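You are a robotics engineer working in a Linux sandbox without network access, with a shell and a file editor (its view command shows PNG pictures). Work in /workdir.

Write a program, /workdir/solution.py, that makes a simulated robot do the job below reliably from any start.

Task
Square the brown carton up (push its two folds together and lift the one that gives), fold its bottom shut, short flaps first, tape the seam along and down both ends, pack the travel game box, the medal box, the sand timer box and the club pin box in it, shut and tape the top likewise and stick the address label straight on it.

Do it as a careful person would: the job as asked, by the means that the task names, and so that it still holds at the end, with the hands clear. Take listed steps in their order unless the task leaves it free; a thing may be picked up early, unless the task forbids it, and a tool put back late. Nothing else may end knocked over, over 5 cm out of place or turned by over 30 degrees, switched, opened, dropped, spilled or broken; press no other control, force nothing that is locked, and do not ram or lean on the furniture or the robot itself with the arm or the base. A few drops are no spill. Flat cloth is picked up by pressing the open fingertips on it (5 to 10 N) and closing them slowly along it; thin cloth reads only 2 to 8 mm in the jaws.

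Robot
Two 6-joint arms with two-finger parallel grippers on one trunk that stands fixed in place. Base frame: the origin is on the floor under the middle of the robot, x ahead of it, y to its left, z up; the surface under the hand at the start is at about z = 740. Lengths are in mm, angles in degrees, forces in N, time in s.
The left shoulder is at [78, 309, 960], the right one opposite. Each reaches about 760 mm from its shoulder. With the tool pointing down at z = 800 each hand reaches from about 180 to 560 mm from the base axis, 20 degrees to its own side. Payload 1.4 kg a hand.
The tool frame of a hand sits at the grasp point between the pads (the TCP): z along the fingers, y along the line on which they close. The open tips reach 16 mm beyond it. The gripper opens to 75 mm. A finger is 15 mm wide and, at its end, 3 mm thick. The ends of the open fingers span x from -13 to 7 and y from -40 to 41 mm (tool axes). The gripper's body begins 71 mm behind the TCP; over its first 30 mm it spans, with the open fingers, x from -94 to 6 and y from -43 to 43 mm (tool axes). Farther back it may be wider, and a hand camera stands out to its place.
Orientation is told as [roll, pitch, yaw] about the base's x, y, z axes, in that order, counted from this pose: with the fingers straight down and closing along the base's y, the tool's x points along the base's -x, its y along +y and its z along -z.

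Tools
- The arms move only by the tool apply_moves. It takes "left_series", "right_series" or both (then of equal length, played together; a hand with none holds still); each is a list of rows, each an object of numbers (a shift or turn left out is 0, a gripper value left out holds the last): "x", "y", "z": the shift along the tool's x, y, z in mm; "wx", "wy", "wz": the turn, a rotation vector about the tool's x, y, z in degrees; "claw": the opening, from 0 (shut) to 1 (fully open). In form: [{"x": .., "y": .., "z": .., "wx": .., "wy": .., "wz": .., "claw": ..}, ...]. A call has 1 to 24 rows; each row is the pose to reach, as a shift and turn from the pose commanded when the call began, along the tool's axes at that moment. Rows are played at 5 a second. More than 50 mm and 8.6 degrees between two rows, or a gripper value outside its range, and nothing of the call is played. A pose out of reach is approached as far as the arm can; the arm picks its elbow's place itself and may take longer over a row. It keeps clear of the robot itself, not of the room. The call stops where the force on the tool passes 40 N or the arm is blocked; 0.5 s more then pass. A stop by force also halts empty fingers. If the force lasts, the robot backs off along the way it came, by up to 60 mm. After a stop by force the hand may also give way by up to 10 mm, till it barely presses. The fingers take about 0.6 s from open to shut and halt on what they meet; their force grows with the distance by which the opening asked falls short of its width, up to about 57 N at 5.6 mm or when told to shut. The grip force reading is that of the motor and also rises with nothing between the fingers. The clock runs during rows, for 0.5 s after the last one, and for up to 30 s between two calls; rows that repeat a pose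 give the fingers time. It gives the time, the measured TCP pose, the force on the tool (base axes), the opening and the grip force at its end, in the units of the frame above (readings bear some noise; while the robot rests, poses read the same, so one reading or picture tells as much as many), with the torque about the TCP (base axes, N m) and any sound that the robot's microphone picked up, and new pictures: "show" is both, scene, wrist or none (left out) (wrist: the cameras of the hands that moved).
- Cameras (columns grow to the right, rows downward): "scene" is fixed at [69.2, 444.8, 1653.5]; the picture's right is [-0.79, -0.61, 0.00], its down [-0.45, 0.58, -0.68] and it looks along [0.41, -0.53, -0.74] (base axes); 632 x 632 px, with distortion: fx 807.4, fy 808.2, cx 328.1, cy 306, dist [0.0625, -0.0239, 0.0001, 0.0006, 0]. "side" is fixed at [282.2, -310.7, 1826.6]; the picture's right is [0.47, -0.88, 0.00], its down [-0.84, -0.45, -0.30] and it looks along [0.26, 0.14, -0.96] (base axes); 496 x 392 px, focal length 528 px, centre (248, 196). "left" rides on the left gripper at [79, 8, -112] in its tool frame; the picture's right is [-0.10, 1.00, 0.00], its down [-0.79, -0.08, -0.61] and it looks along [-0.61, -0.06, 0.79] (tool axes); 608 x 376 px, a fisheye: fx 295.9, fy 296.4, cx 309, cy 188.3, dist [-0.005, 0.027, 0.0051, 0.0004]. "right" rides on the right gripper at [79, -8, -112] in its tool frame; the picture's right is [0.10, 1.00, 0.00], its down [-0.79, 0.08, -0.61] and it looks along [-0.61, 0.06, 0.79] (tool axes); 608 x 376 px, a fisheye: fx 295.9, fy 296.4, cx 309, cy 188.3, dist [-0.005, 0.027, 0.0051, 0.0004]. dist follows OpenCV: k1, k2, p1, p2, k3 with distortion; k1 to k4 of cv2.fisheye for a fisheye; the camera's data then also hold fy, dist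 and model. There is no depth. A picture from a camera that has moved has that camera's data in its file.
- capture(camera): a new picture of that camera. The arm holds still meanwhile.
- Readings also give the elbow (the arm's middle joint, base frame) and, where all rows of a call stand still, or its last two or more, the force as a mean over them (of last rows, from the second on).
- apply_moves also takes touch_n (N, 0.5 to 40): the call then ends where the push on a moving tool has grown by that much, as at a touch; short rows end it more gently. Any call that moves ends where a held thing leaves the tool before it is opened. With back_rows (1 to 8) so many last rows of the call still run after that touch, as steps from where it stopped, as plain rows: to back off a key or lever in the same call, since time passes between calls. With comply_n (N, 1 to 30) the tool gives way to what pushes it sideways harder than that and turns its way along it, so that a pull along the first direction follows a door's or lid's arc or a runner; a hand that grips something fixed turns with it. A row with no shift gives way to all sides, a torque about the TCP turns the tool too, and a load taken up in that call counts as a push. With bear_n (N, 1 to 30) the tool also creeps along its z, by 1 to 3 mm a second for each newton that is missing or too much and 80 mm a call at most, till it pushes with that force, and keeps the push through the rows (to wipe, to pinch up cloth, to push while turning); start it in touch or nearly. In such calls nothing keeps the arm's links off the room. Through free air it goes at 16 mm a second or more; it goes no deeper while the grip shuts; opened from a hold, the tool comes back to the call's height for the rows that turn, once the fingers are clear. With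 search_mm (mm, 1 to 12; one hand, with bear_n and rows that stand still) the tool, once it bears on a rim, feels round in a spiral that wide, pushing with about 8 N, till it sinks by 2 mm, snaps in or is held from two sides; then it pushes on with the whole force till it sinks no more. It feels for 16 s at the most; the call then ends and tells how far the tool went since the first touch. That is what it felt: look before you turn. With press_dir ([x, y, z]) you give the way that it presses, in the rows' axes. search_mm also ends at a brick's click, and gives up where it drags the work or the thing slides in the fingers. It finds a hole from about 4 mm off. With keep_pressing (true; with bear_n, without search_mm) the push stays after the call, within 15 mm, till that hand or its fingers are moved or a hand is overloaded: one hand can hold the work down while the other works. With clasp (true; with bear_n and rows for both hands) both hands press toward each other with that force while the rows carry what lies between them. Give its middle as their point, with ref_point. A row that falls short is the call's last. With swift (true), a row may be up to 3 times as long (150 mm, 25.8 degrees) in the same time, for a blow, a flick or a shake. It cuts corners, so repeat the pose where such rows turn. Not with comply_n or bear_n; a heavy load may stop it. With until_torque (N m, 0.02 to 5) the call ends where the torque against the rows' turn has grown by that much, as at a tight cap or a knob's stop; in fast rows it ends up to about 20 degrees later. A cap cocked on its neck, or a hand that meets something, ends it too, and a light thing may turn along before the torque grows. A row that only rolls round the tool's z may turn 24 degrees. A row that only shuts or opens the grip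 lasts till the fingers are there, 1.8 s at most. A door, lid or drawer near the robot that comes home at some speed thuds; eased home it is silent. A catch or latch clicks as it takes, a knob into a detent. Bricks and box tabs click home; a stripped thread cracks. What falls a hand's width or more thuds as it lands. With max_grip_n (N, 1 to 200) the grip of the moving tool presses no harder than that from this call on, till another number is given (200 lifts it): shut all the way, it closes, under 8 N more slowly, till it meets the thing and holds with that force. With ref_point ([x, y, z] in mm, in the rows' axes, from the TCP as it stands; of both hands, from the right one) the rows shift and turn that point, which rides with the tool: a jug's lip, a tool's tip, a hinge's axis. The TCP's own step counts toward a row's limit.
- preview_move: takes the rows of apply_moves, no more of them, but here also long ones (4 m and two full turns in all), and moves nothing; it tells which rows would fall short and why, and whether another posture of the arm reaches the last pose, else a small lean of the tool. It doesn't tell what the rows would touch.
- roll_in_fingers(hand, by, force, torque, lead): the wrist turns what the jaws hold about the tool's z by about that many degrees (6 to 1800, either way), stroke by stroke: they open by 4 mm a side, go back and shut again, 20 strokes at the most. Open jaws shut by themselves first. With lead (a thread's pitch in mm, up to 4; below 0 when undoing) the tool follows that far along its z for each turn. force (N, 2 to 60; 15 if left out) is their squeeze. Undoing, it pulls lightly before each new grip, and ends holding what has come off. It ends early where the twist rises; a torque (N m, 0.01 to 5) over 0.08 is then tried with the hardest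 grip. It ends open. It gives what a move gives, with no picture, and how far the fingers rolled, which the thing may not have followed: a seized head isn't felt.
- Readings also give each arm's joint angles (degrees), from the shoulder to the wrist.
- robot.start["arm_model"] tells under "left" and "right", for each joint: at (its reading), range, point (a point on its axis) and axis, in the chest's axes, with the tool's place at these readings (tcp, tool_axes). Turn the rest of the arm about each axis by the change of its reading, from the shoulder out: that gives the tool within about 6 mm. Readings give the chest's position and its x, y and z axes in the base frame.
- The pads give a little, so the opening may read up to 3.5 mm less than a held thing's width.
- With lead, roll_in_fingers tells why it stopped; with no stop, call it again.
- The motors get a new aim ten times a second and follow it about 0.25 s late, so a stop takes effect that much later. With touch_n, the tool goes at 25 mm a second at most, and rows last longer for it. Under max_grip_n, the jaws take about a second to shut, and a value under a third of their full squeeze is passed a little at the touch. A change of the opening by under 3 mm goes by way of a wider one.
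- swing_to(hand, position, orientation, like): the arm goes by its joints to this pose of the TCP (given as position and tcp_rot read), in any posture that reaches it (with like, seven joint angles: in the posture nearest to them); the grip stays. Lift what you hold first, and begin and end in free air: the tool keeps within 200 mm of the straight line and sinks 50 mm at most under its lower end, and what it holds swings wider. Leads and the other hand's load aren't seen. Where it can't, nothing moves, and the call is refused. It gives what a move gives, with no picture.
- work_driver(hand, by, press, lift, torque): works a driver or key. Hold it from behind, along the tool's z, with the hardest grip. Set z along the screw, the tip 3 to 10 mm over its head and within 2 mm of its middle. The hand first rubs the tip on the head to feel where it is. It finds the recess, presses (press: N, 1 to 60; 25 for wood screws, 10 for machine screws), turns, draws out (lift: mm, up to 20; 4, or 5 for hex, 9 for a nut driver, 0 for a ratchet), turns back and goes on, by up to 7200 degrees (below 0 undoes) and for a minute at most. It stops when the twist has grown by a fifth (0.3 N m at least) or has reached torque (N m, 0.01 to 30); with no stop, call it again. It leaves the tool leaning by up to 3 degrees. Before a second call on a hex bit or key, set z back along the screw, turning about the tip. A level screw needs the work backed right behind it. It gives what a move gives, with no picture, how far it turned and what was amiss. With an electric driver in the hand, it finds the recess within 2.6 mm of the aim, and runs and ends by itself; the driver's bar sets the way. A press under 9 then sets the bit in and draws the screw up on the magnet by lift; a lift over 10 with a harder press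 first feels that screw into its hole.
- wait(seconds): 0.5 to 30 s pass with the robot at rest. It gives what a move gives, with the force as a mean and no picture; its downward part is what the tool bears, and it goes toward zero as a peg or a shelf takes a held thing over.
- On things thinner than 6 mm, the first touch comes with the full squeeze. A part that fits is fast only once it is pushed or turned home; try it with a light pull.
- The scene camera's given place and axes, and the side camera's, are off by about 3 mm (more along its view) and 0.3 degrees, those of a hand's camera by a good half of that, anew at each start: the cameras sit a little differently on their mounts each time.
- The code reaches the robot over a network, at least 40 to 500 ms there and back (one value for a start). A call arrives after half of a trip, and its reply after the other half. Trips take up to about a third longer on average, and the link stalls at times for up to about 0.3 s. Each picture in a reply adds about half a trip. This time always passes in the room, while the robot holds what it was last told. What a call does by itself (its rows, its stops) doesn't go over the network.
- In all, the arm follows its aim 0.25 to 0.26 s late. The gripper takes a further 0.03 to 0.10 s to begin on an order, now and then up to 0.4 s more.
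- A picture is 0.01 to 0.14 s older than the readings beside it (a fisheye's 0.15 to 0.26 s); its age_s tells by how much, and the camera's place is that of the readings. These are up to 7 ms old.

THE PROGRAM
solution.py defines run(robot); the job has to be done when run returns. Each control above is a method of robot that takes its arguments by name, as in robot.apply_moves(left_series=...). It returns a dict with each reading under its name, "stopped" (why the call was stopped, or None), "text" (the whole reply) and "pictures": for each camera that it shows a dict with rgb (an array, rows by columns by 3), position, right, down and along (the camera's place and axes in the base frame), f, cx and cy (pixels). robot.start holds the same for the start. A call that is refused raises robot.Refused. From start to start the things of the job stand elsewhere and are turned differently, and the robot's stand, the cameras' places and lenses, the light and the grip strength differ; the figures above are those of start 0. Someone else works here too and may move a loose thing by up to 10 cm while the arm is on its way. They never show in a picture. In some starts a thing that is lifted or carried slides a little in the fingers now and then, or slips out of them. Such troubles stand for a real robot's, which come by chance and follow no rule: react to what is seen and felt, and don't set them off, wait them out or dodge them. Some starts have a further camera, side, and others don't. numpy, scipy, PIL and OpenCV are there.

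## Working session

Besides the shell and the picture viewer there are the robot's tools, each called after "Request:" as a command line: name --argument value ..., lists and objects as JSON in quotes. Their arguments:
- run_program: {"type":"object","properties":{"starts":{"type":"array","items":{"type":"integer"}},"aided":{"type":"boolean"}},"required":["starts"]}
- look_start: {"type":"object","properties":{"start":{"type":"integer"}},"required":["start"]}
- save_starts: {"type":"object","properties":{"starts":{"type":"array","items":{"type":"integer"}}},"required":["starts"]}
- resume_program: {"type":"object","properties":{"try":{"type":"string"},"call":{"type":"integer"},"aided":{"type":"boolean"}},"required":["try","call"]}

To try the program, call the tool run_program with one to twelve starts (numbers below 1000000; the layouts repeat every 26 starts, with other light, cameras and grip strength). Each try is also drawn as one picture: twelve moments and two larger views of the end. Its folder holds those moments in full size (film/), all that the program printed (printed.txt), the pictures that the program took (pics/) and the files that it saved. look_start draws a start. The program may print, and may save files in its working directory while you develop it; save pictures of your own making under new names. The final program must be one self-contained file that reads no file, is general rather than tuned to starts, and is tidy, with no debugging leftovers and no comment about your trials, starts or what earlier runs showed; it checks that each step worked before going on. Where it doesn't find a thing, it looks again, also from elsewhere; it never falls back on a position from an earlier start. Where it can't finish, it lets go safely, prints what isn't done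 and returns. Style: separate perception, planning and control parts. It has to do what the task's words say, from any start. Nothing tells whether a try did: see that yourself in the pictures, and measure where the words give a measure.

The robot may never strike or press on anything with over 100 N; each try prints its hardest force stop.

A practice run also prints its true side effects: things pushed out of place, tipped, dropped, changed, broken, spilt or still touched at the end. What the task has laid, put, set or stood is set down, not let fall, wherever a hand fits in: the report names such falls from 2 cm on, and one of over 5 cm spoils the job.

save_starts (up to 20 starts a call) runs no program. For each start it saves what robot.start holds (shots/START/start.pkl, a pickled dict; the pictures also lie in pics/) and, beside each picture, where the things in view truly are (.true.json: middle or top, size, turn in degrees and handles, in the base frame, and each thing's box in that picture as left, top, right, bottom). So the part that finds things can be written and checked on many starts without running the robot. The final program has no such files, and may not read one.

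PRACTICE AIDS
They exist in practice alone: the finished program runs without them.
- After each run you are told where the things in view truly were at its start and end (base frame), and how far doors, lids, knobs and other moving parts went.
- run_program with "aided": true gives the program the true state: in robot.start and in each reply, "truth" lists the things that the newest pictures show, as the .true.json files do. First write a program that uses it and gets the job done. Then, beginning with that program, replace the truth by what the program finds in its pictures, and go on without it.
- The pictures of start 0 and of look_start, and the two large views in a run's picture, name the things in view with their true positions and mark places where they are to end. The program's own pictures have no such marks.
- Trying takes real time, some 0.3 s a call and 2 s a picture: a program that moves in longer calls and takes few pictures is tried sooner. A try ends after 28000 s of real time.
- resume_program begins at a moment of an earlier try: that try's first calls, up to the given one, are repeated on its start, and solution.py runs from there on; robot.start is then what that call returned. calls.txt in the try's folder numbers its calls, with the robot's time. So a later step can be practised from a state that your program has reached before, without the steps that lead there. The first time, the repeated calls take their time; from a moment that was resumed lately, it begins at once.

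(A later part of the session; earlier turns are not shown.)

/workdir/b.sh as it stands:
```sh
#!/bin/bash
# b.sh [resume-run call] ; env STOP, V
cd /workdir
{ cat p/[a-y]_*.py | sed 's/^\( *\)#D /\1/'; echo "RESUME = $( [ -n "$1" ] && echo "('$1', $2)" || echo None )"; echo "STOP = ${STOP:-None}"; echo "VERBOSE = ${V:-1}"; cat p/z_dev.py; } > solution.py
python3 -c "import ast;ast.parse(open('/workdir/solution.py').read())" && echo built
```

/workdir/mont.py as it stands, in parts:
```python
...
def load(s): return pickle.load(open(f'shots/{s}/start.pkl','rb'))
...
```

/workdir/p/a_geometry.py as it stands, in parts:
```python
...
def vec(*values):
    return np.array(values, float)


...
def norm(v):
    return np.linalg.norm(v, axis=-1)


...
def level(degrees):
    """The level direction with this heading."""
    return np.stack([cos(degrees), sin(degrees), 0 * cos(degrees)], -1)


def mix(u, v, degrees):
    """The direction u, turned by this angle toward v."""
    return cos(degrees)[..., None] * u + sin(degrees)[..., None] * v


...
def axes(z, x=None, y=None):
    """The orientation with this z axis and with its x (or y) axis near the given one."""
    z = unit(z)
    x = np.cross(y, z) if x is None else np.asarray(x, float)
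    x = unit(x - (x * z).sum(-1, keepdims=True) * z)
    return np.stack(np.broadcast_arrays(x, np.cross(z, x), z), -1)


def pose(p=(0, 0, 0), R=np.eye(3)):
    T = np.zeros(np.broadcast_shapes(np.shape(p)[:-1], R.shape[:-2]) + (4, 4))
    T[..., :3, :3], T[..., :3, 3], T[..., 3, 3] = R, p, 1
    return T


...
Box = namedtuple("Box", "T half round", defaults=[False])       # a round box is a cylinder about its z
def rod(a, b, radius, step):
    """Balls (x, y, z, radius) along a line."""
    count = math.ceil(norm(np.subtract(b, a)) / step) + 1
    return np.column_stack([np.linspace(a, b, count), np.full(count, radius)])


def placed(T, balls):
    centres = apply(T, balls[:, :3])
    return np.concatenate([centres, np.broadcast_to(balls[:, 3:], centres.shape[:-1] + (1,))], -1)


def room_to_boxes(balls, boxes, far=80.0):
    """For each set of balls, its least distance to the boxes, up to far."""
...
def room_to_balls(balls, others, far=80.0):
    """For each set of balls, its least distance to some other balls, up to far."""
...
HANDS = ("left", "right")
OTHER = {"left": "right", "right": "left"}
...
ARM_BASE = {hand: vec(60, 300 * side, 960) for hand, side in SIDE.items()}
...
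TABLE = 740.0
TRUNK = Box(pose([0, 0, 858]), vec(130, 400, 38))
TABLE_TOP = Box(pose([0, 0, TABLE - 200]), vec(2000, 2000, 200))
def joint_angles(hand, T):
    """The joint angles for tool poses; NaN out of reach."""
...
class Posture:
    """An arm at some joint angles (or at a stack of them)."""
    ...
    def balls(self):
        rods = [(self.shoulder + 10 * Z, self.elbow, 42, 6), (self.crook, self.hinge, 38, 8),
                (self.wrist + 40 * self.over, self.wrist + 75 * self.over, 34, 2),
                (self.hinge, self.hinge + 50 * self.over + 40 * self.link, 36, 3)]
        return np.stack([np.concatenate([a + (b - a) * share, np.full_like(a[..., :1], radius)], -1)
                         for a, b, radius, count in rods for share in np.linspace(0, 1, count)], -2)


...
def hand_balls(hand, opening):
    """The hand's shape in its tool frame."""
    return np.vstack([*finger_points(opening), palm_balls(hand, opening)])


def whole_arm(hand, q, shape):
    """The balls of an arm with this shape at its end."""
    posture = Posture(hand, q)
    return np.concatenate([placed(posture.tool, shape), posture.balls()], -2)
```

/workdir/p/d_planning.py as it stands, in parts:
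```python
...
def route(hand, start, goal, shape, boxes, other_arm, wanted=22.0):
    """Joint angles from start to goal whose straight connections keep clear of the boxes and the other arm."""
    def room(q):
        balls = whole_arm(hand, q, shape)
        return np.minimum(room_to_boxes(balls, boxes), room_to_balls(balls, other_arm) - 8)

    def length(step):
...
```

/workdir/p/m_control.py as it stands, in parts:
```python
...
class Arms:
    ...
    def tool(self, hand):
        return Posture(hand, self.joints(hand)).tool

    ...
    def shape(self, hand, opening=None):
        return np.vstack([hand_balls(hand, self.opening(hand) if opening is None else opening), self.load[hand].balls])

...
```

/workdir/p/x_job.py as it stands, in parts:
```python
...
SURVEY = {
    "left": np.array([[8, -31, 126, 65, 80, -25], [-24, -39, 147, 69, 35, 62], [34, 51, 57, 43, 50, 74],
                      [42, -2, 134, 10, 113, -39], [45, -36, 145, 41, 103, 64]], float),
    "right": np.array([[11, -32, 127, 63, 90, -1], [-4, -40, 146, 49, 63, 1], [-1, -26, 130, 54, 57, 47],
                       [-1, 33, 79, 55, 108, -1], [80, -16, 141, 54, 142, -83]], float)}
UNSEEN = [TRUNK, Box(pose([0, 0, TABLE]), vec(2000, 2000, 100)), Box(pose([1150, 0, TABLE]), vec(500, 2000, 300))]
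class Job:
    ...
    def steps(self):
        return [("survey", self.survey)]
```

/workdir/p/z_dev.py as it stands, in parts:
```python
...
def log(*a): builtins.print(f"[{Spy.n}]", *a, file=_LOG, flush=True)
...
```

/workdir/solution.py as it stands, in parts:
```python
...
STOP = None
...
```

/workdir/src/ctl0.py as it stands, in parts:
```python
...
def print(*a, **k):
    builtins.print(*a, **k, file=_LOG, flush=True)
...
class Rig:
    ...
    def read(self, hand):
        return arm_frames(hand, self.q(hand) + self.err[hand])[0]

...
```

Request:
run_program --starts '[26,27,30,33,36,47]' --aided true

```text
start 26: the program ran to its end; ended at 29 s after 16 calls; force stops 0; side effects: none; picture: runs/043_start26/film.png
truly, at the start (base frame, mm): brown carton middle [536.0, -223.0, 742.0], turned -92.0 degrees; travel game box middle [557.0, 184.0, 757.0], turned -33.0 degrees; brown carton inside top [491.0, -222.0, 818.0], turned -92.0 degrees; medal box middle [729.0, -43.0, 753.0], turned 168.0 degrees; sand timer box middle [401.0, 115.0, 757.0], turned 119.0 degrees; club pin box middle [562.0, 51.0, 752.0], turned 130.0 degrees; address label middle [676.0, 70.0, 815.0], turned -90.0 degrees; brown carton left bottom flap middle [452.0, -186.0, 748.0], turned to 0.0 degrees (shut 90.0, open 0.0); brown carton front bottom flap middle [447.0, -221.0, 742.0], turned to 0.0 degrees (shut 90.0, open 0.0); brown carton back bottom flap middle [442.0, -370.0, 751.0], turned to 0.0 degrees (shut 90.0, open 0.0); brown carton left wall middle [537.0, -188.0, 748.0], turned to 2.0 degrees (shut 90.0, open 0.0); brown carton right bottom flap middle [445.0, -406.0, 744.0], turned to -0.0 degrees (shut 90.0, open 0.0); brown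 carton back wall middle [531.0, -373.0, 751.0], turned to 178.0 degrees (shut 90.0, open 0.0); brown carton left top flap middle [622.0, -191.0, 748.0], turned to 0.0 degrees (shut 90.0, open 0.0); brown carton front top flap middle [624.0, -226.0, 742.0], turned to 0.0 degrees (shut 90.0, open 0.0); brown carton back top flap middle [620.0, -376.0, 751.0], turned to 0.0 degrees (shut 90.0, open 0.0)
truly, at the end (base frame, mm): brown carton middle [536.0, -223.0, 742.0], turned -92.0 degrees; travel game box middle [557.0, 184.0, 757.0], turned -33.0 degrees; brown carton inside top [491.0, -222.0, 818.0], turned -92.0 degrees; medal box middle [729.0, -43.0, 753.0], turned 168.0 degrees; sand timer box middle [401.0, 115.0, 757.0], turned 119.0 degrees; club pin box middle [562.0, 51.0, 752.0], turned 130.0 degrees; address label middle [676.0, 70.0, 815.0], turned -90.0 degrees; brown carton front bottom flap middle [447.0, -221.0, 742.0], turned to 0.0 degrees (shut 90.0, open 0.0); brown carton left bottom flap middle [452.0, -186.0, 748.0], turned to 0.0 degrees (shut 90.0, open 0.0); brown carton back bottom flap middle [442.0, -370.0, 751.0], turned to 0.0 degrees (shut 90.0, open 0.0); brown carton right bottom flap middle [445.0, -406.0, 744.0], turned to -0.0 degrees (shut 90.0, open 0.0); brown carton left wall middle [537.0, -188.0, 748.0], turned to 2.0 degrees (shut 90.0, open 0.0); brown carton back wall middle [531.0, -373.0, 751.0], turned to 178.0 degrees (shut 90.0, open 0.0); brown carton left top flap middle [622.0, -191.0, 748.0], turned to 0.0 degrees (shut 90.0, open 0.0)
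truly, parts that move: brown carton left bottom flap turns from 90 (shut) to 0 (open) degrees: 0 at the start, 0 to 0 on the way, 0 at the end; brown carton front bottom flap turns from 90 (shut) to 0 (open) degrees: 0 at the start, 0 to 0 on the way, 0 at the end; brown carton back bottom flap turns from 90 (shut) to 0 (open) degrees: 0 at the start, 0 to 0 on the way, 0 at the end; brown carton left wall turns from 90 (shut) to 0 (open) degrees: 2 at the start, 2 to 2 on the way, 2 at the end; brown carton right bottom flap turns from 90 (shut) to 0 (open) degrees: -0 at the start, -0 to -0 on the way, -0 at the end; brown carton back wall turns from 90 (shut) to 0 (open) degrees: 178 at the start, 178 to 178 on the way, 178 at the end; brown carton left top flap turns from 90 (shut) to 0 (open) degrees: 0 at the start, 0 to 0 on the way, 0 at the end; brown carton front top flap turns from 90 (shut) to 0 (open) degrees: 0 at the start, 0 to 0 on the way, 0 at the end
FAILED survey

start 27: the program ran to its end; ended at 25 s after 16 calls; force stops 0; side effects: none; picture: runs/043_start27/film.png
truly, at the start (base frame, mm): brown carton middle [360.0, -188.0, 742.0], turned -89.0 degrees; travel game box middle [500.0, 101.0, 757.0], turned -171.0 degrees; brown carton inside top [316.0, -189.0, 818.0], turned -89.0 degrees; medal box middle [473.0, 218.0, 753.0], turned -105.0 degrees; sand timer box middle [291.0, 223.0, 757.0], turned 99.0 degrees; club pin box middle [322.0, 82.0, 752.0], turned -174.0 degrees; address label middle [611.0, 100.0, 815.0], turned -88.0 degrees; brown carton left wall middle [360.0, -153.0, 748.0], turned to 2.0 degrees (shut 90.0, open 0.0); brown carton left bottom flap middle [275.0, -155.0, 748.0],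 turned to 0.0 degrees (shut 90.0, open 0.0); brown carton left top flap middle [445.0, -151.0, 748.0], turned to 0.0 degrees (shut 90.0, open 0.0); brown carton front bottom flap middle [272.0, -190.0, 742.0], turned to 0.0 degrees (shut 90.0, open 0.0); brown carton front top flap middle [449.0, -186.0, 742.0], turned to 0.0 degrees (shut 90.0, open 0.0); brown carton back wall middle [364.0, -338.0, 751.0], turned to 178.0 degrees (shut 90.0, open 0.0); brown carton back bottom flap middle [275.0, -340.0, 751.0], turned to 0.0 degrees (shut 90.0, open 0.0); brown carton back top flap middle [453.0, -335.0, 751.0], turned to 0.0 degrees (shut 90.0, open 0.0); label feeder middle [646.0, 101.0, 777.0], turned -88.0 degrees
truly, at the end (base frame, mm): brown carton middle [360.0, -188.0, 742.0], turned -89.0 degrees; travel game box middle [500.0, 101.0, 757.0], turned -171.0 degrees; brown carton inside top [316.0, -189.0, 818.0], turned -89.0 degrees; medal box middle [473.0, 218.0, 753.0], turned -105.0 degrees; sand timer box middle [291.0, 223.0, 757.0], turned 99.0 degrees; club pin box middle [322.0, 82.0, 752.0], turned -174.0 degrees; address label middle [611.0, 100.0, 815.0], turned -88.0 degrees; brown carton front bottom flap middle [272.0, -190.0, 742.0], turned to 0.0 degrees (shut 90.0, open 0.0); brown carton back bottom flap middle [275.0, -340.0, 751.0], turned to 0.0 degrees (shut 90.0, open 0.0); brown carton left bottom flap middle [275.0, -155.0, 748.0], turned to 0.0 degrees (shut 90.0, open 0.0); brown carton right bottom flap middle [280.0, -375.0, 744.0], turned to -0.0 degrees (shut 90.0, open 0.0); brown carton back wall middle [364.0, -338.0, 751.0], turned to 178.0 degrees (shut 90.0, open 0.0); brown carton left wall middle [360.0,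 -153.0, 748.0], turned to 2.0 degrees (shut 90.0, open 0.0); brown carton front top flap middle [449.0, -186.0, 742.0], turned to 0.0 degrees (shut 90.0, open 0.0); brown carton back top flap middle [453.0, -335.0, 751.0], turned to 0.0 degrees (shut 90.0, open 0.0); brown carton left top flap middle [445.0, -151.0, 748.0], turned to 0.0 degrees (shut 90.0, open 0.0)
truly, parts that move: brown carton left wall turns from 90 (shut) to 0 (open) degrees: 2 at the start, 2 to 2 on the way, 2 at the end; brown carton left bottom flap turns from 90 (shut) to 0 (open) degrees: 0 at the start, 0 to 0 on the way, 0 at the end; brown carton left top flap turns from 90 (shut) to 0 (open) degrees: 0 at the start, 0 to 0 on the way, 0 at the end; brown carton front bottom flap turns from 90 (shut) to 0 (open) degrees: 0 at the start, 0 to 0 on the way, 0 at the end; brown carton front top flap turns from 90 (shut) to 0 (open) degrees: 0 at the start, 0 to 0 on the way, 0 at the end; brown carton back wall turns from 90 (shut) to 0 (open) degrees: 178 at the start, 178 to 178 on the way, 178 at the end; brown carton back bottom flap turns from 90 (shut) to 0 (open) degrees: 0 at the start, 0 to 0 on the way, 0 at the end; brown carton back top flap turns from 90 (shut) to 0 (open) degrees: 0 at the start, 0 to 0 on the way, 0 at the end
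FAILED survey

start 30: the program ran to its end; ended at 25 s after 16 calls; force stops 0; side effects: none; picture: runs/043_start30/film.png
truly, at the start (base frame, mm): brown carton middle [421.0, -206.0, 742.0], turned -9.0 degrees; travel game box middle [501.0, 105.0, 757.0], turned -81.0 degrees; brown carton inside top [414.0, -250.0, 818.0], turned -9.0 degrees; medal box middle [407.0, 8.0, 753.0], turned -93.0 degrees; sand timer box middle [375.0, 100.0, 757.0], turned -91.0 degrees; club pin box middle [328.0, -12.0, 752.0], turned -16.0 degrees; address label middle [589.0, 47.0, 815.0], turned -87.0 degrees; brown carton left wall middle [387.0, -200.0, 748.0], turned to 2.0 degrees (shut 90.0, open 0.0); brown carton left bottom flap middle [373.0, -284.0, 748.0], turned to 0.0 degrees (shut 90.0, open 0.0); brown carton front bottom flap middle [407.0, -293.0, 742.0], turned to 0.0 degrees (shut 90.0, open 0.0); brown carton left top flap middle [400.0, -116.0, 748.0], turned to 0.0 degrees (shut 90.0, open 0.0); brown carton front top flap middle [436.0, -118.0, 742.0], turned to 0.0 degrees (shut 90.0, open 0.0); brown carton back wall middle [569.0, -230.0, 751.0], turned to 178.0 degrees (shut 90.0, open 0.0); brown carton back bottom flap middle [555.0, -317.0, 751.0], turned to 0.0 degrees (shut 90.0, open 0.0); brown carton back top flap middle [584.0, -142.0, 751.0], turned to 0.0 degrees (shut 90.0, open 0.0); brown carton right top flap middle [618.0, -152.0, 744.0], turned to -0.0 degrees (shut 90.0, open 0.0)
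truly, at the end (base frame, mm): brown carton middle [421.0, -206.0, 742.0], turned -9.0 degrees; travel game box middle [501.0, 105.0, 757.0], turned -81.0 degrees; brown carton inside top [414.0, -250.0, 818.0], turned -9.0 degrees; medal box middle [407.0, 8.0, 753.0], turned -93.0 degrees; sand timer box middle [375.0, 100.0, 757.0], turned -91.0 degrees; club pin box middle [328.0, -12.0, 752.0], turned -16.0 degrees; address label middle [589.0, 47.0, 815.0], turned -87.0 degrees; brown carton left bottom flap middle [373.0, -284.0, 748.0], turned to 0.0 degrees (shut 90.0, open 0.0); brown carton left wall middle [387.0, -200.0, 748.0], turned to 2.0 degrees (shut 90.0, open 0.0); brown carton front bottom flap middle [407.0, -293.0, 742.0], turned to 0.0 degrees (shut 90.0, open 0.0); brown carton left top flap middle [400.0, -116.0, 748.0], turned to 0.0 degrees (shut 90.0, open 0.0); brown carton front top flap middle [436.0, -118.0, 742.0], turned to 0.0 degrees (shut 90.0, open 0.0); brown carton back bottom flap middle [555.0, -317.0, 751.0], turned to 0.0 degrees (shut 90.0, open 0.0); brown carton back wall middle [569.0, -230.0, 751.0], turned to 178.0 degrees (shut 90.0, open 0.0); brown carton back top flap middle [584.0, -142.0, 751.0], turned to 0.0 degrees (shut 90.0, open 0.0)
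truly, parts that move: brown carton left wall turns from 90 (shut) to 0 (open) degrees: 2 at the start, 2 to 2 on the way, 2 at the end; brown carton left bottom flap turns from 90 (shut) to 0 (open) degrees: 0 at the start, 0 to 0 on the way, 0 at the end; brown carton front bottom flap turns from 90 (shut) to 0 (open) degrees: 0 at the start, 0 to 0 on the way, 0 at the end; brown carton left top flap turns from 90 (shut) to 0 (open) degrees: 0 at the start, 0 to 0 on the way, 0 at the end; brown carton front top flap turns from 90 (shut) to 0 (open) degrees: 0 at the start, 0 to 0 on the way, 0 at the end; brown carton back wall turns from 90 (shut) to 0 (open) degrees: 178 at the start, 178 to 178 on the way, 178 at the end; brown carton back bottom flap turns from 90 (shut) to 0 (open) degrees: 0 at the start, 0 to 0 on the way, 0 at the end; brown carton back top flap turns from 90 (shut) to 0 (open) degrees: 0 at the start, 0 to 0 on the way, 0 at the end
FAILED survey

start 33: the program ran to its end; ended at 29 s after 16 calls; force stops 0; side effects: none; picture: runs/043_start33/film.png
truly, at the start (base frame, mm): brown carton middle [408.0, -119.0, 742.0], turned -88.0 degrees; travel game box middle [480.0, 95.0, 757.0], turned 79.0 degrees; brown carton inside top [364.0, -121.0, 818.0], turned -88.0 degrees; medal box middle [358.0, 73.0, 753.0], turned 84.0 degrees; sand timer box middle [367.0, 286.0, 757.0], turned 18.0 degrees; club pin box middle [350.0, 208.0, 752.0], turned -100.0 degrees; address label middle [570.0, 241.0, 815.0], turned -104.0 degrees; brown carton left bottom flap middle [322.0, -87.0, 748.0], turned to 0.0 degrees (shut 90.0, open 0.0); brown carton front bottom flap middle [319.0, -123.0, 742.0], turned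 to 0.0 degrees (shut 90.0, open 0.0); brown carton left wall middle [407.0, -84.0, 748.0], turned to 2.0 degrees (shut 90.0, open 0.0); brown carton back bottom flap middle [325.0, -273.0, 751.0], turned to 0.0 degrees (shut 90.0, open 0.0); brown carton back wall middle [414.0, -269.0, 751.0], turned to 178.0 degrees (shut 90.0, open 0.0); brown carton left top flap middle [492.0, -81.0, 748.0], turned to 0.0 degrees (shut 90.0, open 0.0); brown carton right bottom flap middle [331.0, -307.0, 744.0], turned to -0.0 degrees (shut 90.0, open 0.0); brown carton front top flap middle [497.0, -116.0, 742.0], turned to 0.0 degrees (shut 90.0, open 0.0); brown carton right wall middle [416.0, -304.0, 744.0], turned to 2.0 degrees (shut 90.0, open 0.0)
truly, at the end (base frame, mm): brown carton middle [408.0, -119.0, 742.0], turned -88.0 degrees; travel game box middle [480.0, 95.0, 757.0], turned 79.0 degrees; brown carton inside top [364.0, -121.0, 818.0], turned -88.0 degrees; medal box middle [358.0, 73.0, 753.0], turned 84.0 degrees; sand timer box middle [367.0, 286.0, 757.0], turned 18.0 degrees; club pin box middle [350.0, 208.0, 752.0], turned -100.0 degrees; address label middle [570.0, 241.0, 815.0], turned -104.0 degrees; brown carton back bottom flap middle [325.0, -273.0, 751.0], turned to 0.0 degrees (shut 90.0, open 0.0); brown carton right bottom flap middle [331.0, -307.0, 744.0], turned to -0.0 degrees (shut 90.0, open 0.0); brown carton front bottom flap middle [319.0, -123.0, 742.0], turned to 0.0 degrees (shut 90.0, open 0.0); brown carton back wall middle [414.0, -269.0, 751.0], turned to 178.0 degrees (shut 90.0, open 0.0); brown carton left bottom flap middle [322.0, -87.0, 748.0], turned to 0.0 degrees (shut 90.0, open 0.0); brown carton right wall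 middle [416.0, -304.0, 744.0], turned to 2.0 degrees (shut 90.0, open 0.0); brown carton left wall middle [407.0, -84.0, 748.0], turned to 2.0 degrees (shut 90.0, open 0.0); brown carton back top flap middle [503.0, -265.0, 751.0], turned to 0.0 degrees (shut 90.0, open 0.0); brown carton right top flap middle [500.0, -301.0, 744.0], turned to -0.0 degrees (shut 90.0, open 0.0)
truly, parts that move: brown carton left bottom flap turns from 90 (shut) to 0 (open) degrees: 0 at the start, 0 to 0 on the way, 0 at the end; brown carton front bottom flap turns from 90 (shut) to 0 (open) degrees: 0 at the start, 0 to 0 on the way, 0 at the end; brown carton left wall turns from 90 (shut) to 0 (open) degrees: 2 at the start, 2 to 2 on the way, 2 at the end; brown carton back bottom flap turns from 90 (shut) to 0 (open) degrees: 0 at the start, 0 to 0 on the way, 0 at the end; brown carton back wall turns from 90 (shut) to 0 (open) degrees: 178 at the start, 178 to 178 on the way, 178 at the end; brown carton left top flap turns from 90 (shut) to 0 (open) degrees: 0 at the start, 0 to 0 on the way, 0 at the end; brown carton right bottom flap turns from 90 (shut) to 0 (open) degrees: -0 at the start, -0 to -0 on the way, -0 at the end; brown carton front top flap turns from 90 (shut) to 0 (open) degrees: 0 at the start, 0 to 0 on the way, 0 at the end
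FAILED survey

start 36: the program ran to its end; ended at 26 s after 16 calls; force stops 0; side effects: none; picture: runs/043_start36/film.png
truly, at the start (base frame, mm): brown carton middle [470.0, -261.0, 742.0], turned -74.0 degrees; travel game box middle [527.0, -18.0, 757.0], turned -80.0 degrees; brown carton inside top [427.0, -273.0, 818.0], turned -74.0 degrees; medal box middle [678.0, -156.0, 753.0], turned -158.0 degrees; sand timer box middle [355.0, 165.0, 757.0], turned -100.0 degrees; club pin box middle [404.0, 36.0, 752.0], turned -37.0 degrees; address label middle [624.0, -24.0, 815.0], turned -71.0 degrees; brown carton left bottom flap middle [378.0, -250.0, 748.0], turned to 0.0 degrees (shut 90.0, open 0.0); brown carton front bottom flap middle [384.0, -285.0, 742.0], turned to 0.0 degrees (shut 90.0, open 0.0); brown carton left wall middle [460.0, -227.0, 748.0], turned to 2.0 degrees (shut 90.0, open 0.0); brown carton back bottom flap middle [424.0, -429.0, 751.0], turned to 0.0 degrees (shut 90.0, open 0.0); brown carton right bottom flap middle [437.0, -462.0, 744.0], turned to -0.0 degrees (shut 90.0, open 0.0); brown carton back wall middle [510.0, -405.0, 751.0], turned to 178.0 degrees (shut 90.0, open 0.0); brown carton left top flap middle [542.0, -204.0, 748.0], turned to 0.0 degrees (shut 90.0, open 0.0); brown carton front top flap middle [555.0, -237.0, 742.0], turned to 0.0 degrees (shut 90.0, open 0.0); brown carton right wall middle [519.0, -439.0, 744.0], turned to 2.0 degrees (shut 90.0, open 0.0)
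truly, at the end (base frame, mm): brown carton middle [470.0, -261.0, 742.0], turned -74.0 degrees; travel game box middle [527.0, -18.0, 757.0], turned -80.0 degrees; brown carton inside top [427.0, -273.0, 818.0], turned -74.0 degrees; medal box middle [678.0, -156.0, 753.0], turned -158.0 degrees; sand timer box middle [355.0, 165.0, 757.0], turned -100.0 degrees; club pin box middle [404.0, 36.0, 752.0], turned -37.0 degrees; address label middle [624.0, -24.0, 815.0], turned -71.0 degrees; brown carton left bottom flap middle [378.0, -250.0, 748.0], turned to 0.0 degrees (shut 90.0, open 0.0); brown carton front bottom flap middle [384.0, -285.0, 742.0], turned to 0.0 degrees (shut 90.0, open 0.0); brown carton left wall middle [460.0, -227.0, 748.0], turned to 2.0 degrees (shut 90.0, open 0.0); brown carton back bottom flap middle [424.0, -429.0, 751.0], turned to 0.0 degrees (shut 90.0, open 0.0); brown carton right bottom flap middle [437.0, -462.0, 744.0], turned to -0.0 degrees (shut 90.0, open 0.0); brown carton left top flap middle [542.0, -204.0, 748.0], turned to 0.0 degrees (shut 90.0, open 0.0); brown carton back wall middle [510.0, -405.0, 751.0], turned to 178.0 degrees (shut 90.0, open 0.0); brown carton front top flap middle [555.0, -237.0, 742.0], turned to 0.0 degrees (shut 90.0, open 0.0); brown carton right wall middle [519.0, -439.0, 744.0], turned to 2.0 degrees (shut 90.0, open 0.0)
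truly, parts that move: brown carton left bottom flap turns from 90 (shut) to 0 (open) degrees: 0 at the start, 0 to 0 on the way, 0 at the end; brown carton front bottom flap turns from 90 (shut) to 0 (open) degrees: 0 at the start, 0 to 0 on the way, 0 at the end; brown carton left wall turns from 90 (shut) to 0 (open) degrees: 2 at the start, 2 to 2 on the way, 2 at the end; brown carton back bottom flap turns from 90 (shut) to 0 (open) degrees: 0 at the start, 0 to 0 on the way, 0 at the end; brown carton right bottom flap turns from 90 (shut) to 0 (open) degrees: -0 at the start, -0 to -0 on the way, -0 at the end; brown carton back wall turns from 90 (shut) to 0 (open) degrees: 178 at the start, 178 to 178 on the way, 178 at the end; brown carton left top flap turns from 90 (shut) to 0 (open) degrees: 0 at the start, 0 to 0 on the way, 0 at the end; brown carton front top flap turns from 90 (shut) to 0 (open) degrees: 0 at the start, 0 to 0 on the way, 0 at the end
FAILED survey

start 47: the program ran to its end; ended at 27 s after 16 calls; force stops 0; side effects: none; picture: runs/043_start47/film.png
truly, at the start (base frame, mm): brown carton middle [413.0, -236.0, 742.0], turned -83.0 degrees; travel game box middle [451.0, 80.0, 757.0], turned -75.0 degrees; brown carton inside top [369.0, -241.0, 818.0], turned -83.0 degrees; medal box middle [383.0, -56.0, 753.0], turned -71.0 degrees; sand timer box middle [330.0, 70.0, 757.0], turned -37.0 degrees; club pin box middle [302.0, -48.0, 752.0], turned -82.0 degrees; address label middle [565.0, -61.0, 815.0], turned -112.0 degrees; brown carton front bottom flap middle [325.0, -247.0, 742.0], turned to 0.0 degrees (shut 90.0, open 0.0); brown carton left bottom flap middle [325.0, -211.0, 748.0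], turned to 0.0 degrees (shut 90.0, open 0.0); brown carton back bottom flap middle [342.0, -395.0, 751.0], turned to 0.0 degrees (shut 90.0, open 0.0); brown carton left wall middle [409.0, -202.0, 748.0], turned to 2.0 degrees (shut 90.0, open 0.0); brown carton right bottom flap middle [350.0, -430.0, 744.0], turned to -0.0 degrees (shut 90.0, open 0.0); brown carton back wall middle [430.0, -385.0, 751.0], turned to 178.0 degrees (shut 90.0, open 0.0); brown carton right wall middle [434.0, -420.0, 744.0], turned to 2.0 degrees (shut 90.0, open 0.0); brown carton left top flap middle [494.0, -192.0, 748.0], turned to 0.0 degrees (shut 90.0, open 0.0); brown carton front top flap middle [501.0, -226.0, 742.0], turned to 0.0 degrees (shut 90.0, open 0.0)
truly, at the end (base frame, mm): brown carton middle [413.0, -236.0, 742.0], turned -83.0 degrees; travel game box middle [451.0, 80.0, 757.0], turned -75.0 degrees; brown carton inside top [369.0, -241.0, 818.0], turned -83.0 degrees; medal box middle [383.0, -56.0, 753.0], turned -71.0 degrees; sand timer box middle [330.0, 70.0, 757.0], turned -37.0 degrees; club pin box middle [302.0, -48.0, 752.0], turned -82.0 degrees; address label middle [565.0, -61.0, 815.0], turned -112.0 degrees; brown carton left bottom flap middle [325.0, -211.0, 748.0], turned to 0.0 degrees (shut 90.0, open 0.0); brown carton front bottom flap middle [325.0, -247.0, 742.0], turned to 0.0 degrees (shut 90.0, open 0.0); brown carton back bottom flap middle [342.0, -395.0, 751.0], turned to 0.0 degrees (shut 90.0, open 0.0); brown carton left wall middle [409.0, -202.0, 748.0], turned to 2.0 degrees (shut 90.0, open 0.0); brown carton right bottom flap middle [350.0, -430.0, 744.0], turned to -0.0 degrees (shut 90.0, open 0.0); brown carton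 back wall middle [430.0, -385.0, 751.0], turned to 178.0 degrees (shut 90.0, open 0.0); brown carton right wall middle [434.0, -420.0, 744.0], turned to 2.0 degrees (shut 90.0, open 0.0); brown carton left top flap middle [494.0, -192.0, 748.0], turned to 0.0 degrees (shut 90.0, open 0.0); brown carton front top flap middle [501.0, -226.0, 742.0], turned to 0.0 degrees (shut 90.0, open 0.0)
truly, parts that move: brown carton front bottom flap turns from 90 (shut) to 0 (open) degrees: 0 at the start, 0 to 0 on the way, 0 at the end; brown carton left bottom flap turns from 90 (shut) to 0 (open) degrees: 0 at the start, 0 to 0 on the way, 0 at the end; brown carton back bottom flap turns from 90 (shut) to 0 (open) degrees: 0 at the start, 0 to 0 on the way, 0 at the end; brown carton left wall turns from 90 (shut) to 0 (open) degrees: 2 at the start, 2 to 2 on the way, 2 at the end; brown carton right bottom flap turns from 90 (shut) to 0 (open) degrees: -0 at the start, -0 to -0 on the way, -0 at the end; brown carton back wall turns from 90 (shut) to 0 (open) degrees: 178 at the start, 178 to 178 on the way, 178 at the end; brown carton right wall turns from 90 (shut) to 0 (open) degrees: 2 at the start, 2 to 2 on the way, 2 at the end; brown carton left top flap turns from 90 (shut) to 0 (open) degrees: 0 at the start, 0 to 0 on the way, 0 at the end
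FAILED survey
```

```bash
cd /workdir; ls -d runs/* | tail -6; d=$(ls -d runs/* | tail -1); cat $d/log.txt; ls $d/pics | tr '\n' ' '; stat -c '%n %y' runs/04[3-9]*/log.txt
```

```text
runs/043_start26
runs/043_start27
runs/043_start30
runs/043_start33
runs/043_start36
runs/043_start47
[0] == 0 survey t=0
[1] travel left miss [ 0.5  0.1 -0.2] 0.3
[2] travel right miss [-1.6 -0.6 -0.5] 0.3
[7] travel left miss [ 2.5  0.7 -0.3] 0.4
[9] travel left miss [ 0.1  0.6 -1.2] 0.5
[11] travel left miss [ 0.9  0.4 -0.2] 0.2
[13] travel left miss [0.2 0.1 0.1] 0.2
[15] travel left miss [ 0.5 -0.5  1.8] 0.3
[16] TEXT ["right hand out of reach, approached as far as the arm can: row 3 (row 3: the arm would meet the robot's body; short by 16.0 mm and 7.0 degrees)"]
[16] FAILED 1173, in visit
    self.arms.travel(hand, Aim(Posture(hand, q).tool), UNSEEN, opening=0)
    ~~~~~~~~~~~~~~~~^^^^^^^^^^^^^^^^^^^^^^^^^^^^^^^^^^^^^^^^^^^^^^^^^^^^^
  File "solution.py", line 1218, in _spy_travel
    _travel(self, hand, *a, **k)
    ~~~~~~~^^^^^^^^^^^^^^^^^^^^^
  File "solution.py", line 1137, in travel
    self.play({hand: path + path[-1:]}, None if opening is None else {hand: opening})
    ~~~~~~~~~^^^^^^^^^^^^^^^^^^^^^^^^^^^^^^^^^^^^^^^^^^^^^^^^^^^^^^^^^^^^^^^^^^^^^^^^
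  File "solution.py", line 1072, in play
    self.send({hand: series[first:first + 24] for hand, series in rows.items()}, openings or {}, options)
    ~~~~~~~~~^^^^^^^^^^^^^^^^^^^^^^^^^^^^^^^^^^^^^^^^^^^^^^^^^^^^^^^^^^^^^^^^^^^^^^^^^^^^^^^^^^^^^^^^^^^^
  File "solution.py", line 1090, in send
    raise Stopped(self.reading["stopped"] or "a row was out of reach")
<run_path>.Stopped: a row was out of reach

000_left.json 000_left.png 000_right.json 000_right.png 000_scene.json 000_scene.png 000_side.json 000_side.png 003_scene.json 003_scene.png 004_side.json 004_side.png 005_left.json 005_left.png 006_right.json 006_right.png 009_left.json 009_left.png 011_left.json 011_left.png 014_left.json 014_left.png 016_left.json 016_left.png runs/043_start26/log.txt 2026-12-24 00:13:12.947845023 +0000
runs/043_start27/log.txt 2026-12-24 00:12:23.651847129 +0000
runs/043_start30/log.txt 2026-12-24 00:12:23.795908925 +0000
runs/043_start33/log.txt 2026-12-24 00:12:30.716376010 +0000
runs/043_start36/log.txt 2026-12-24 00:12:22.787847166 +0000
runs/043_start47/log.txt 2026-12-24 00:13:14.979844937 +0000
```

```bash
cd /workdir
cat > /tmp/t.py <<'E'
exec(open('/workdir/pu.py').read())
def parts(h,q):
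    P=Posture(h,q); H=placed(P.tool,hand_balls(h,0)); A=P.balls()
    base=rod(ARM_BASE[h]-60*Z,ARM_BASE[h]+10*Z,50,20)
    return vec(room_to_balls(H[None],base,300)[0],room_to_balls(H[None],A[:6],300)[0],room_to_balls(H[None],A[6:12],300)[0],room_to_boxes(H[None],[TRUNK],300)[0]),H[-1,:3]
for h in HANDS:
    for q in SURVEY[h]: print(h,q,*parts(h,q))
for s in np.linspace(0,1,6): print(s,*parts('right',SURVEY['right'][0]*(1-s)+s*SURVEY['right'][1]))
mins=[]
for f in glob.glob('runs/*/states.pkl'):
    for k,st in pickle.load(open(f,'rb')).items():
        for h in HANDS: mins.append(parts(h,np.delete(st[2][h+'_joint angles'],2))[0])
print(np.min(mins,0))
E
timeout 100 python3 /tmp/t.py; grep -h "would meet" runs/*/log.txt | cut -c1-200 | sort | uniq -c | head
```

```text
left [  8. -31. 126.  65.  80. -25.] [ 60.1  47.2  38.2 127.4] [ 138.8  341.7 1060.6]
left [-24. -39. 147.  69.  35.  62.] [49.  41.3 43.  80.1] [ 137.3  221.1 1130.9]
left [34. 51. 57. 43. 50. 74.] [300.  211.6  53.3 270. ] [ 367.4  -58.1 1057.2]
left [ 42.  -2. 134.  10. 113. -39.] [166.  156.1  58.5 157. ] [283.1 233.3 978.7]
left [ 45. -36. 145.  41. 103.  64.] [96.7 84.8 50.  78.1] [ 85.5 135.3 991.1]
right [ 11. -32. 127.  63.  90.  -1.] [ 39.3  21.1  39.1 128.1] [ 117.1 -299.4 1059.7]
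right [ -4. -40. 146.  49.  63.   1.] [-22.7 -28.9  48.3  75.6] [  97.4 -285.3  988.6]
right [ -1. -26. 130.  54.  57.  47.] [122.4 103.3  46.9 158.8] [ 156.3 -200.3 1099. ]
right [ -1.  33.  79.  55. 108.  -1.] [249.9 168.4  44.3 248.8] [ 373.9 -330.5 1001.6]
right [ 80. -16. 141.  54. 142. -83.] [101.6  90.8  51.   44. ] [ 206.8 -148.6 1119.6]
0.0 [ 39.3  21.1  39.1 128.1] [ 117.1 -299.4 1059.7]
0.2 [ 24.8  11.6  40.7 119. ] [ 113.3 -297.2 1044.7]
0.4 [ 11.    4.   42.5 111.5] [ 109.4 -294.7 1030.1]
0.6000000000000001 [ -1.9  -6.   44.3 102.9] [ 105.4 -291.9 1015.9]
0.8 [-13.4 -18.7  46.3  89. ] [ 101.4 -288.8 1002. ]
1.0 [-22.7 -28.9  48.3  75.6] [  97.4 -285.3  988.6]
[94.2 55.9 27.5  1.4]
      1   TEXT ["right hand out of reach, approached as far as the arm can: row 1 (row 1: the arm would meet the robot's body; short by 18.0 mm and 2.0 degrees)"]
      1 1000 0 [5, 9, 10, 10, 9, 9] right hand would fall short: row 22, 23 (row 22: the arm would meet the robot's body; short by 6.0 mm and 0.0 degrees; no clear posture reaches the last pose from here; it 
      1 780 -150 [52, 39, 31, 25, 19, 16] right hand would fall short: row 14, 15, 16, 17, 18, 19, 20, 21, 22, 23 (row 14: the arm would meet the robot's body; short by 4.0 mm and 0.0 degrees; no clear postur
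      1 780 -300 [42, 27, 18, 10, 3, -3] right hand would fall short: row 10, 11, 12, 13, 14, 15, 16, 17, 18, 19, 20, 21, 22, 23 (row 10: the arm would meet the robot's body; short by 6.0 mm and 0.0 degrees; 
      1 780 -450 [52, 39, 31, 25, 19, 16] right hand would fall short: row 14, 15, 16, 17, 18, 19, 20, 21, 22, 23 (row 14: the arm would meet the robot's body; short by 4.0 mm and 0.0 degrees; no clear postur
      1 780 0 [51, 55, 57, 54, 47, 40] right hand would fall short: row 14, 15, 16, 17, 18, 19, 20, 21, 22, 23 (row 14: the arm would meet the robot's body; short by 4.0 mm and 0.0 degrees; no clear posture r
      1 850 -150 [49, 45, 39, 33, 28, 25] right hand would fall short: row 16, 17, 18, 19, 20, 21, 22, 23 (row 16: the arm would meet the robot's body; short by 12.0 mm and 0.0 degrees; no clear posture reach
      1 850 -300 [48, 35, 27, 21, 15, 12] right hand would fall short: row 8, 9, 10, 11, 12, 13, 14, 15, 16, 17, 18, 19, 20, 21, 22, 23 (row 8: the arm would meet the robot's body; short by 10.0 mm and 0.0 de
      1 850 -450 [49, 45, 39, 33, 28, 25] right hand would fall short: row 16, 17, 18, 19, 20, 21, 22, 23 (row 16: the arm would meet the robot's body; short by 12.0 mm and 0.0 degrees; no clear posture reach
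      1 850 0 [38, 42, 43, 43, 43, 40] right hand would fall short: row 16, 17, 18, 19, 20, 21, 22, 23 (row 16: the arm would meet the robot's body; short by 12.0 mm and 0.0 degrees; no clear posture reaches 
```

```bash
cd /workdir && python3 - <<'E'
import re
def sub(f,a,b):
    s=open(f).read(); assert a in s,(f,a); open(f,'w').write(s.replace(a,b,1))
sub('p/a_geometry.py','(self.shoulder + 10 * Z, self.elbow, 42, 6)','(0.75 * self.shoulder + 0.25 * self.elbow, self.elbow, 42, 5)')
sub('p/a_geometry.py','TRUNK = Box(pose([0, 0, 858]), vec(130, 400, 38))','TRUNK = Box(pose([0, 0, 858]), vec(140, 410, 46))')
sub('p/a_geometry.py','''def whole_arm(hand, q, shape):
    """The balls of an arm with this shape at its end."""
    posture = Posture(hand, q)
    return np.concatenate([placed(posture.tool, shape), posture.balls()], -2)
''','''def whole_arm(hand, q, shape):
    """The balls of an arm with this shape at its end."""
    posture = Posture(hand, q)
    return np.concatenate([placed(posture.tool, shape), posture.balls()], -2)


def room_of(hand, q, shape, boxes, other_arm=()):
    """For each row of joint angles, the least distance of the arm from boxes, from itself and from the other arm."""
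    balls = whole_arm(hand, q, shape)
    end, upper_arm = balls[:, :len(shape)][:, shape[:, 3] > 0], balls[:, len(shape):len(shape) + 5]
    gaps = norm(end[:, :, None, :3] - upper_arm[:, None, :, :3]) - end[:, :, None, 3] - upper_arm[:, None, :, 3]
    room = np.minimum(gaps.min((1, 2)) - 6, room_to_balls(end, rod(ARM_BASE[hand] - 60 * Z, ARM_BASE[hand] + 20 * Z, 66, 20)))
    if len(other_arm):
        room = np.minimum(room, room_to_balls(balls, other_arm) - 8)
    return np.minimum(room, room_to_boxes(balls, boxes))
''')
sub('p/d_planning.py','''        balls = whole_arm(hand, q, shape)
        return np.minimum(room_to_boxes(balls, boxes), room_to_balls(balls, other_arm) - 8)
''','''        return room_of(hand, q, shape, boxes, other_arm)
''')
E
cat > sub.py <<'E'
def sub(f,a,b):
    f='/workdir/p/'+[n for n in __import__('os').listdir('/workdir/p') if n.startswith(f+'_')][0]
    s=open(f).read(); assert s.count(a)==1,(f,s.count(a),a); open(f,'w').write(s.replace(a,b))
E
cat > /tmp/t.py <<'E'
exec(open('/workdir/pu.py').read())
H={'left':SURVEY['left'][0],'right':joint_angles('right',pose([262,-255,985],axes(mix(-Z,level(12),24),x=-level(-10))))}
print(H['right'].round())
S={'left':SURVEY['left'],'right':np.array([H['right'],[-4,-22,131,42,55,-25],*SURVEY['right'][2:]])}
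for h in HANDS:
    print(room_of(h,S[h],hand_balls(h,0),UNSEEN,whole_arm(OTHER[h],H[OTHER[h]],hand_balls(h,0))),Posture(h,S[h]).tool[:,:3,3].round().tolist())
    t=time.time()
    for a,b in zip(S[h],np.roll(S[h],-1,0)): print(len(route(h,a,b,hand_balls(h,0),UNSEEN,whole_arm(OTHER[h],H[OTHER[h]],hand_balls(h,0)))),end=' ')
    print(time.time()-t)
E
timeout 100 python3 /tmp/t.py
```

```text
[  7. -28. 125.  59.  88.  19.]
[37.2 30.9 55.5 57.7 65.5] [[235.0, 265.0, 985.0], [208.0, 193.0, 1008.0], [439.0, -123.0, 949.0], [373.0, 140.0, 913.0], [216.0, 142.0, 929.0]]
3 2 2 2 3 0.08954000473022461
[36.9 65.2 72.  51.8 33.9] [[262.0, -255.0, 985.0], [309.0, -237.0, 969.0], [264.0, -186.0, 1003.0], [482.0, -359.0, 909.0], [247.0, -151.0, 980.0]]
2 2 2 2 3 0.028875112533569336
```

```bash
cd /workdir && python3 -c "
from sub import sub
sub('x','[[11, -32, 127, 63, 90, -1], [-4, -40, 146, 49, 63, 1],','[[7, -28, 125, 59, 88, 19], [-4, -22, 131, 42, 55, -25],')" && ./b.sh
```

```text
built
```

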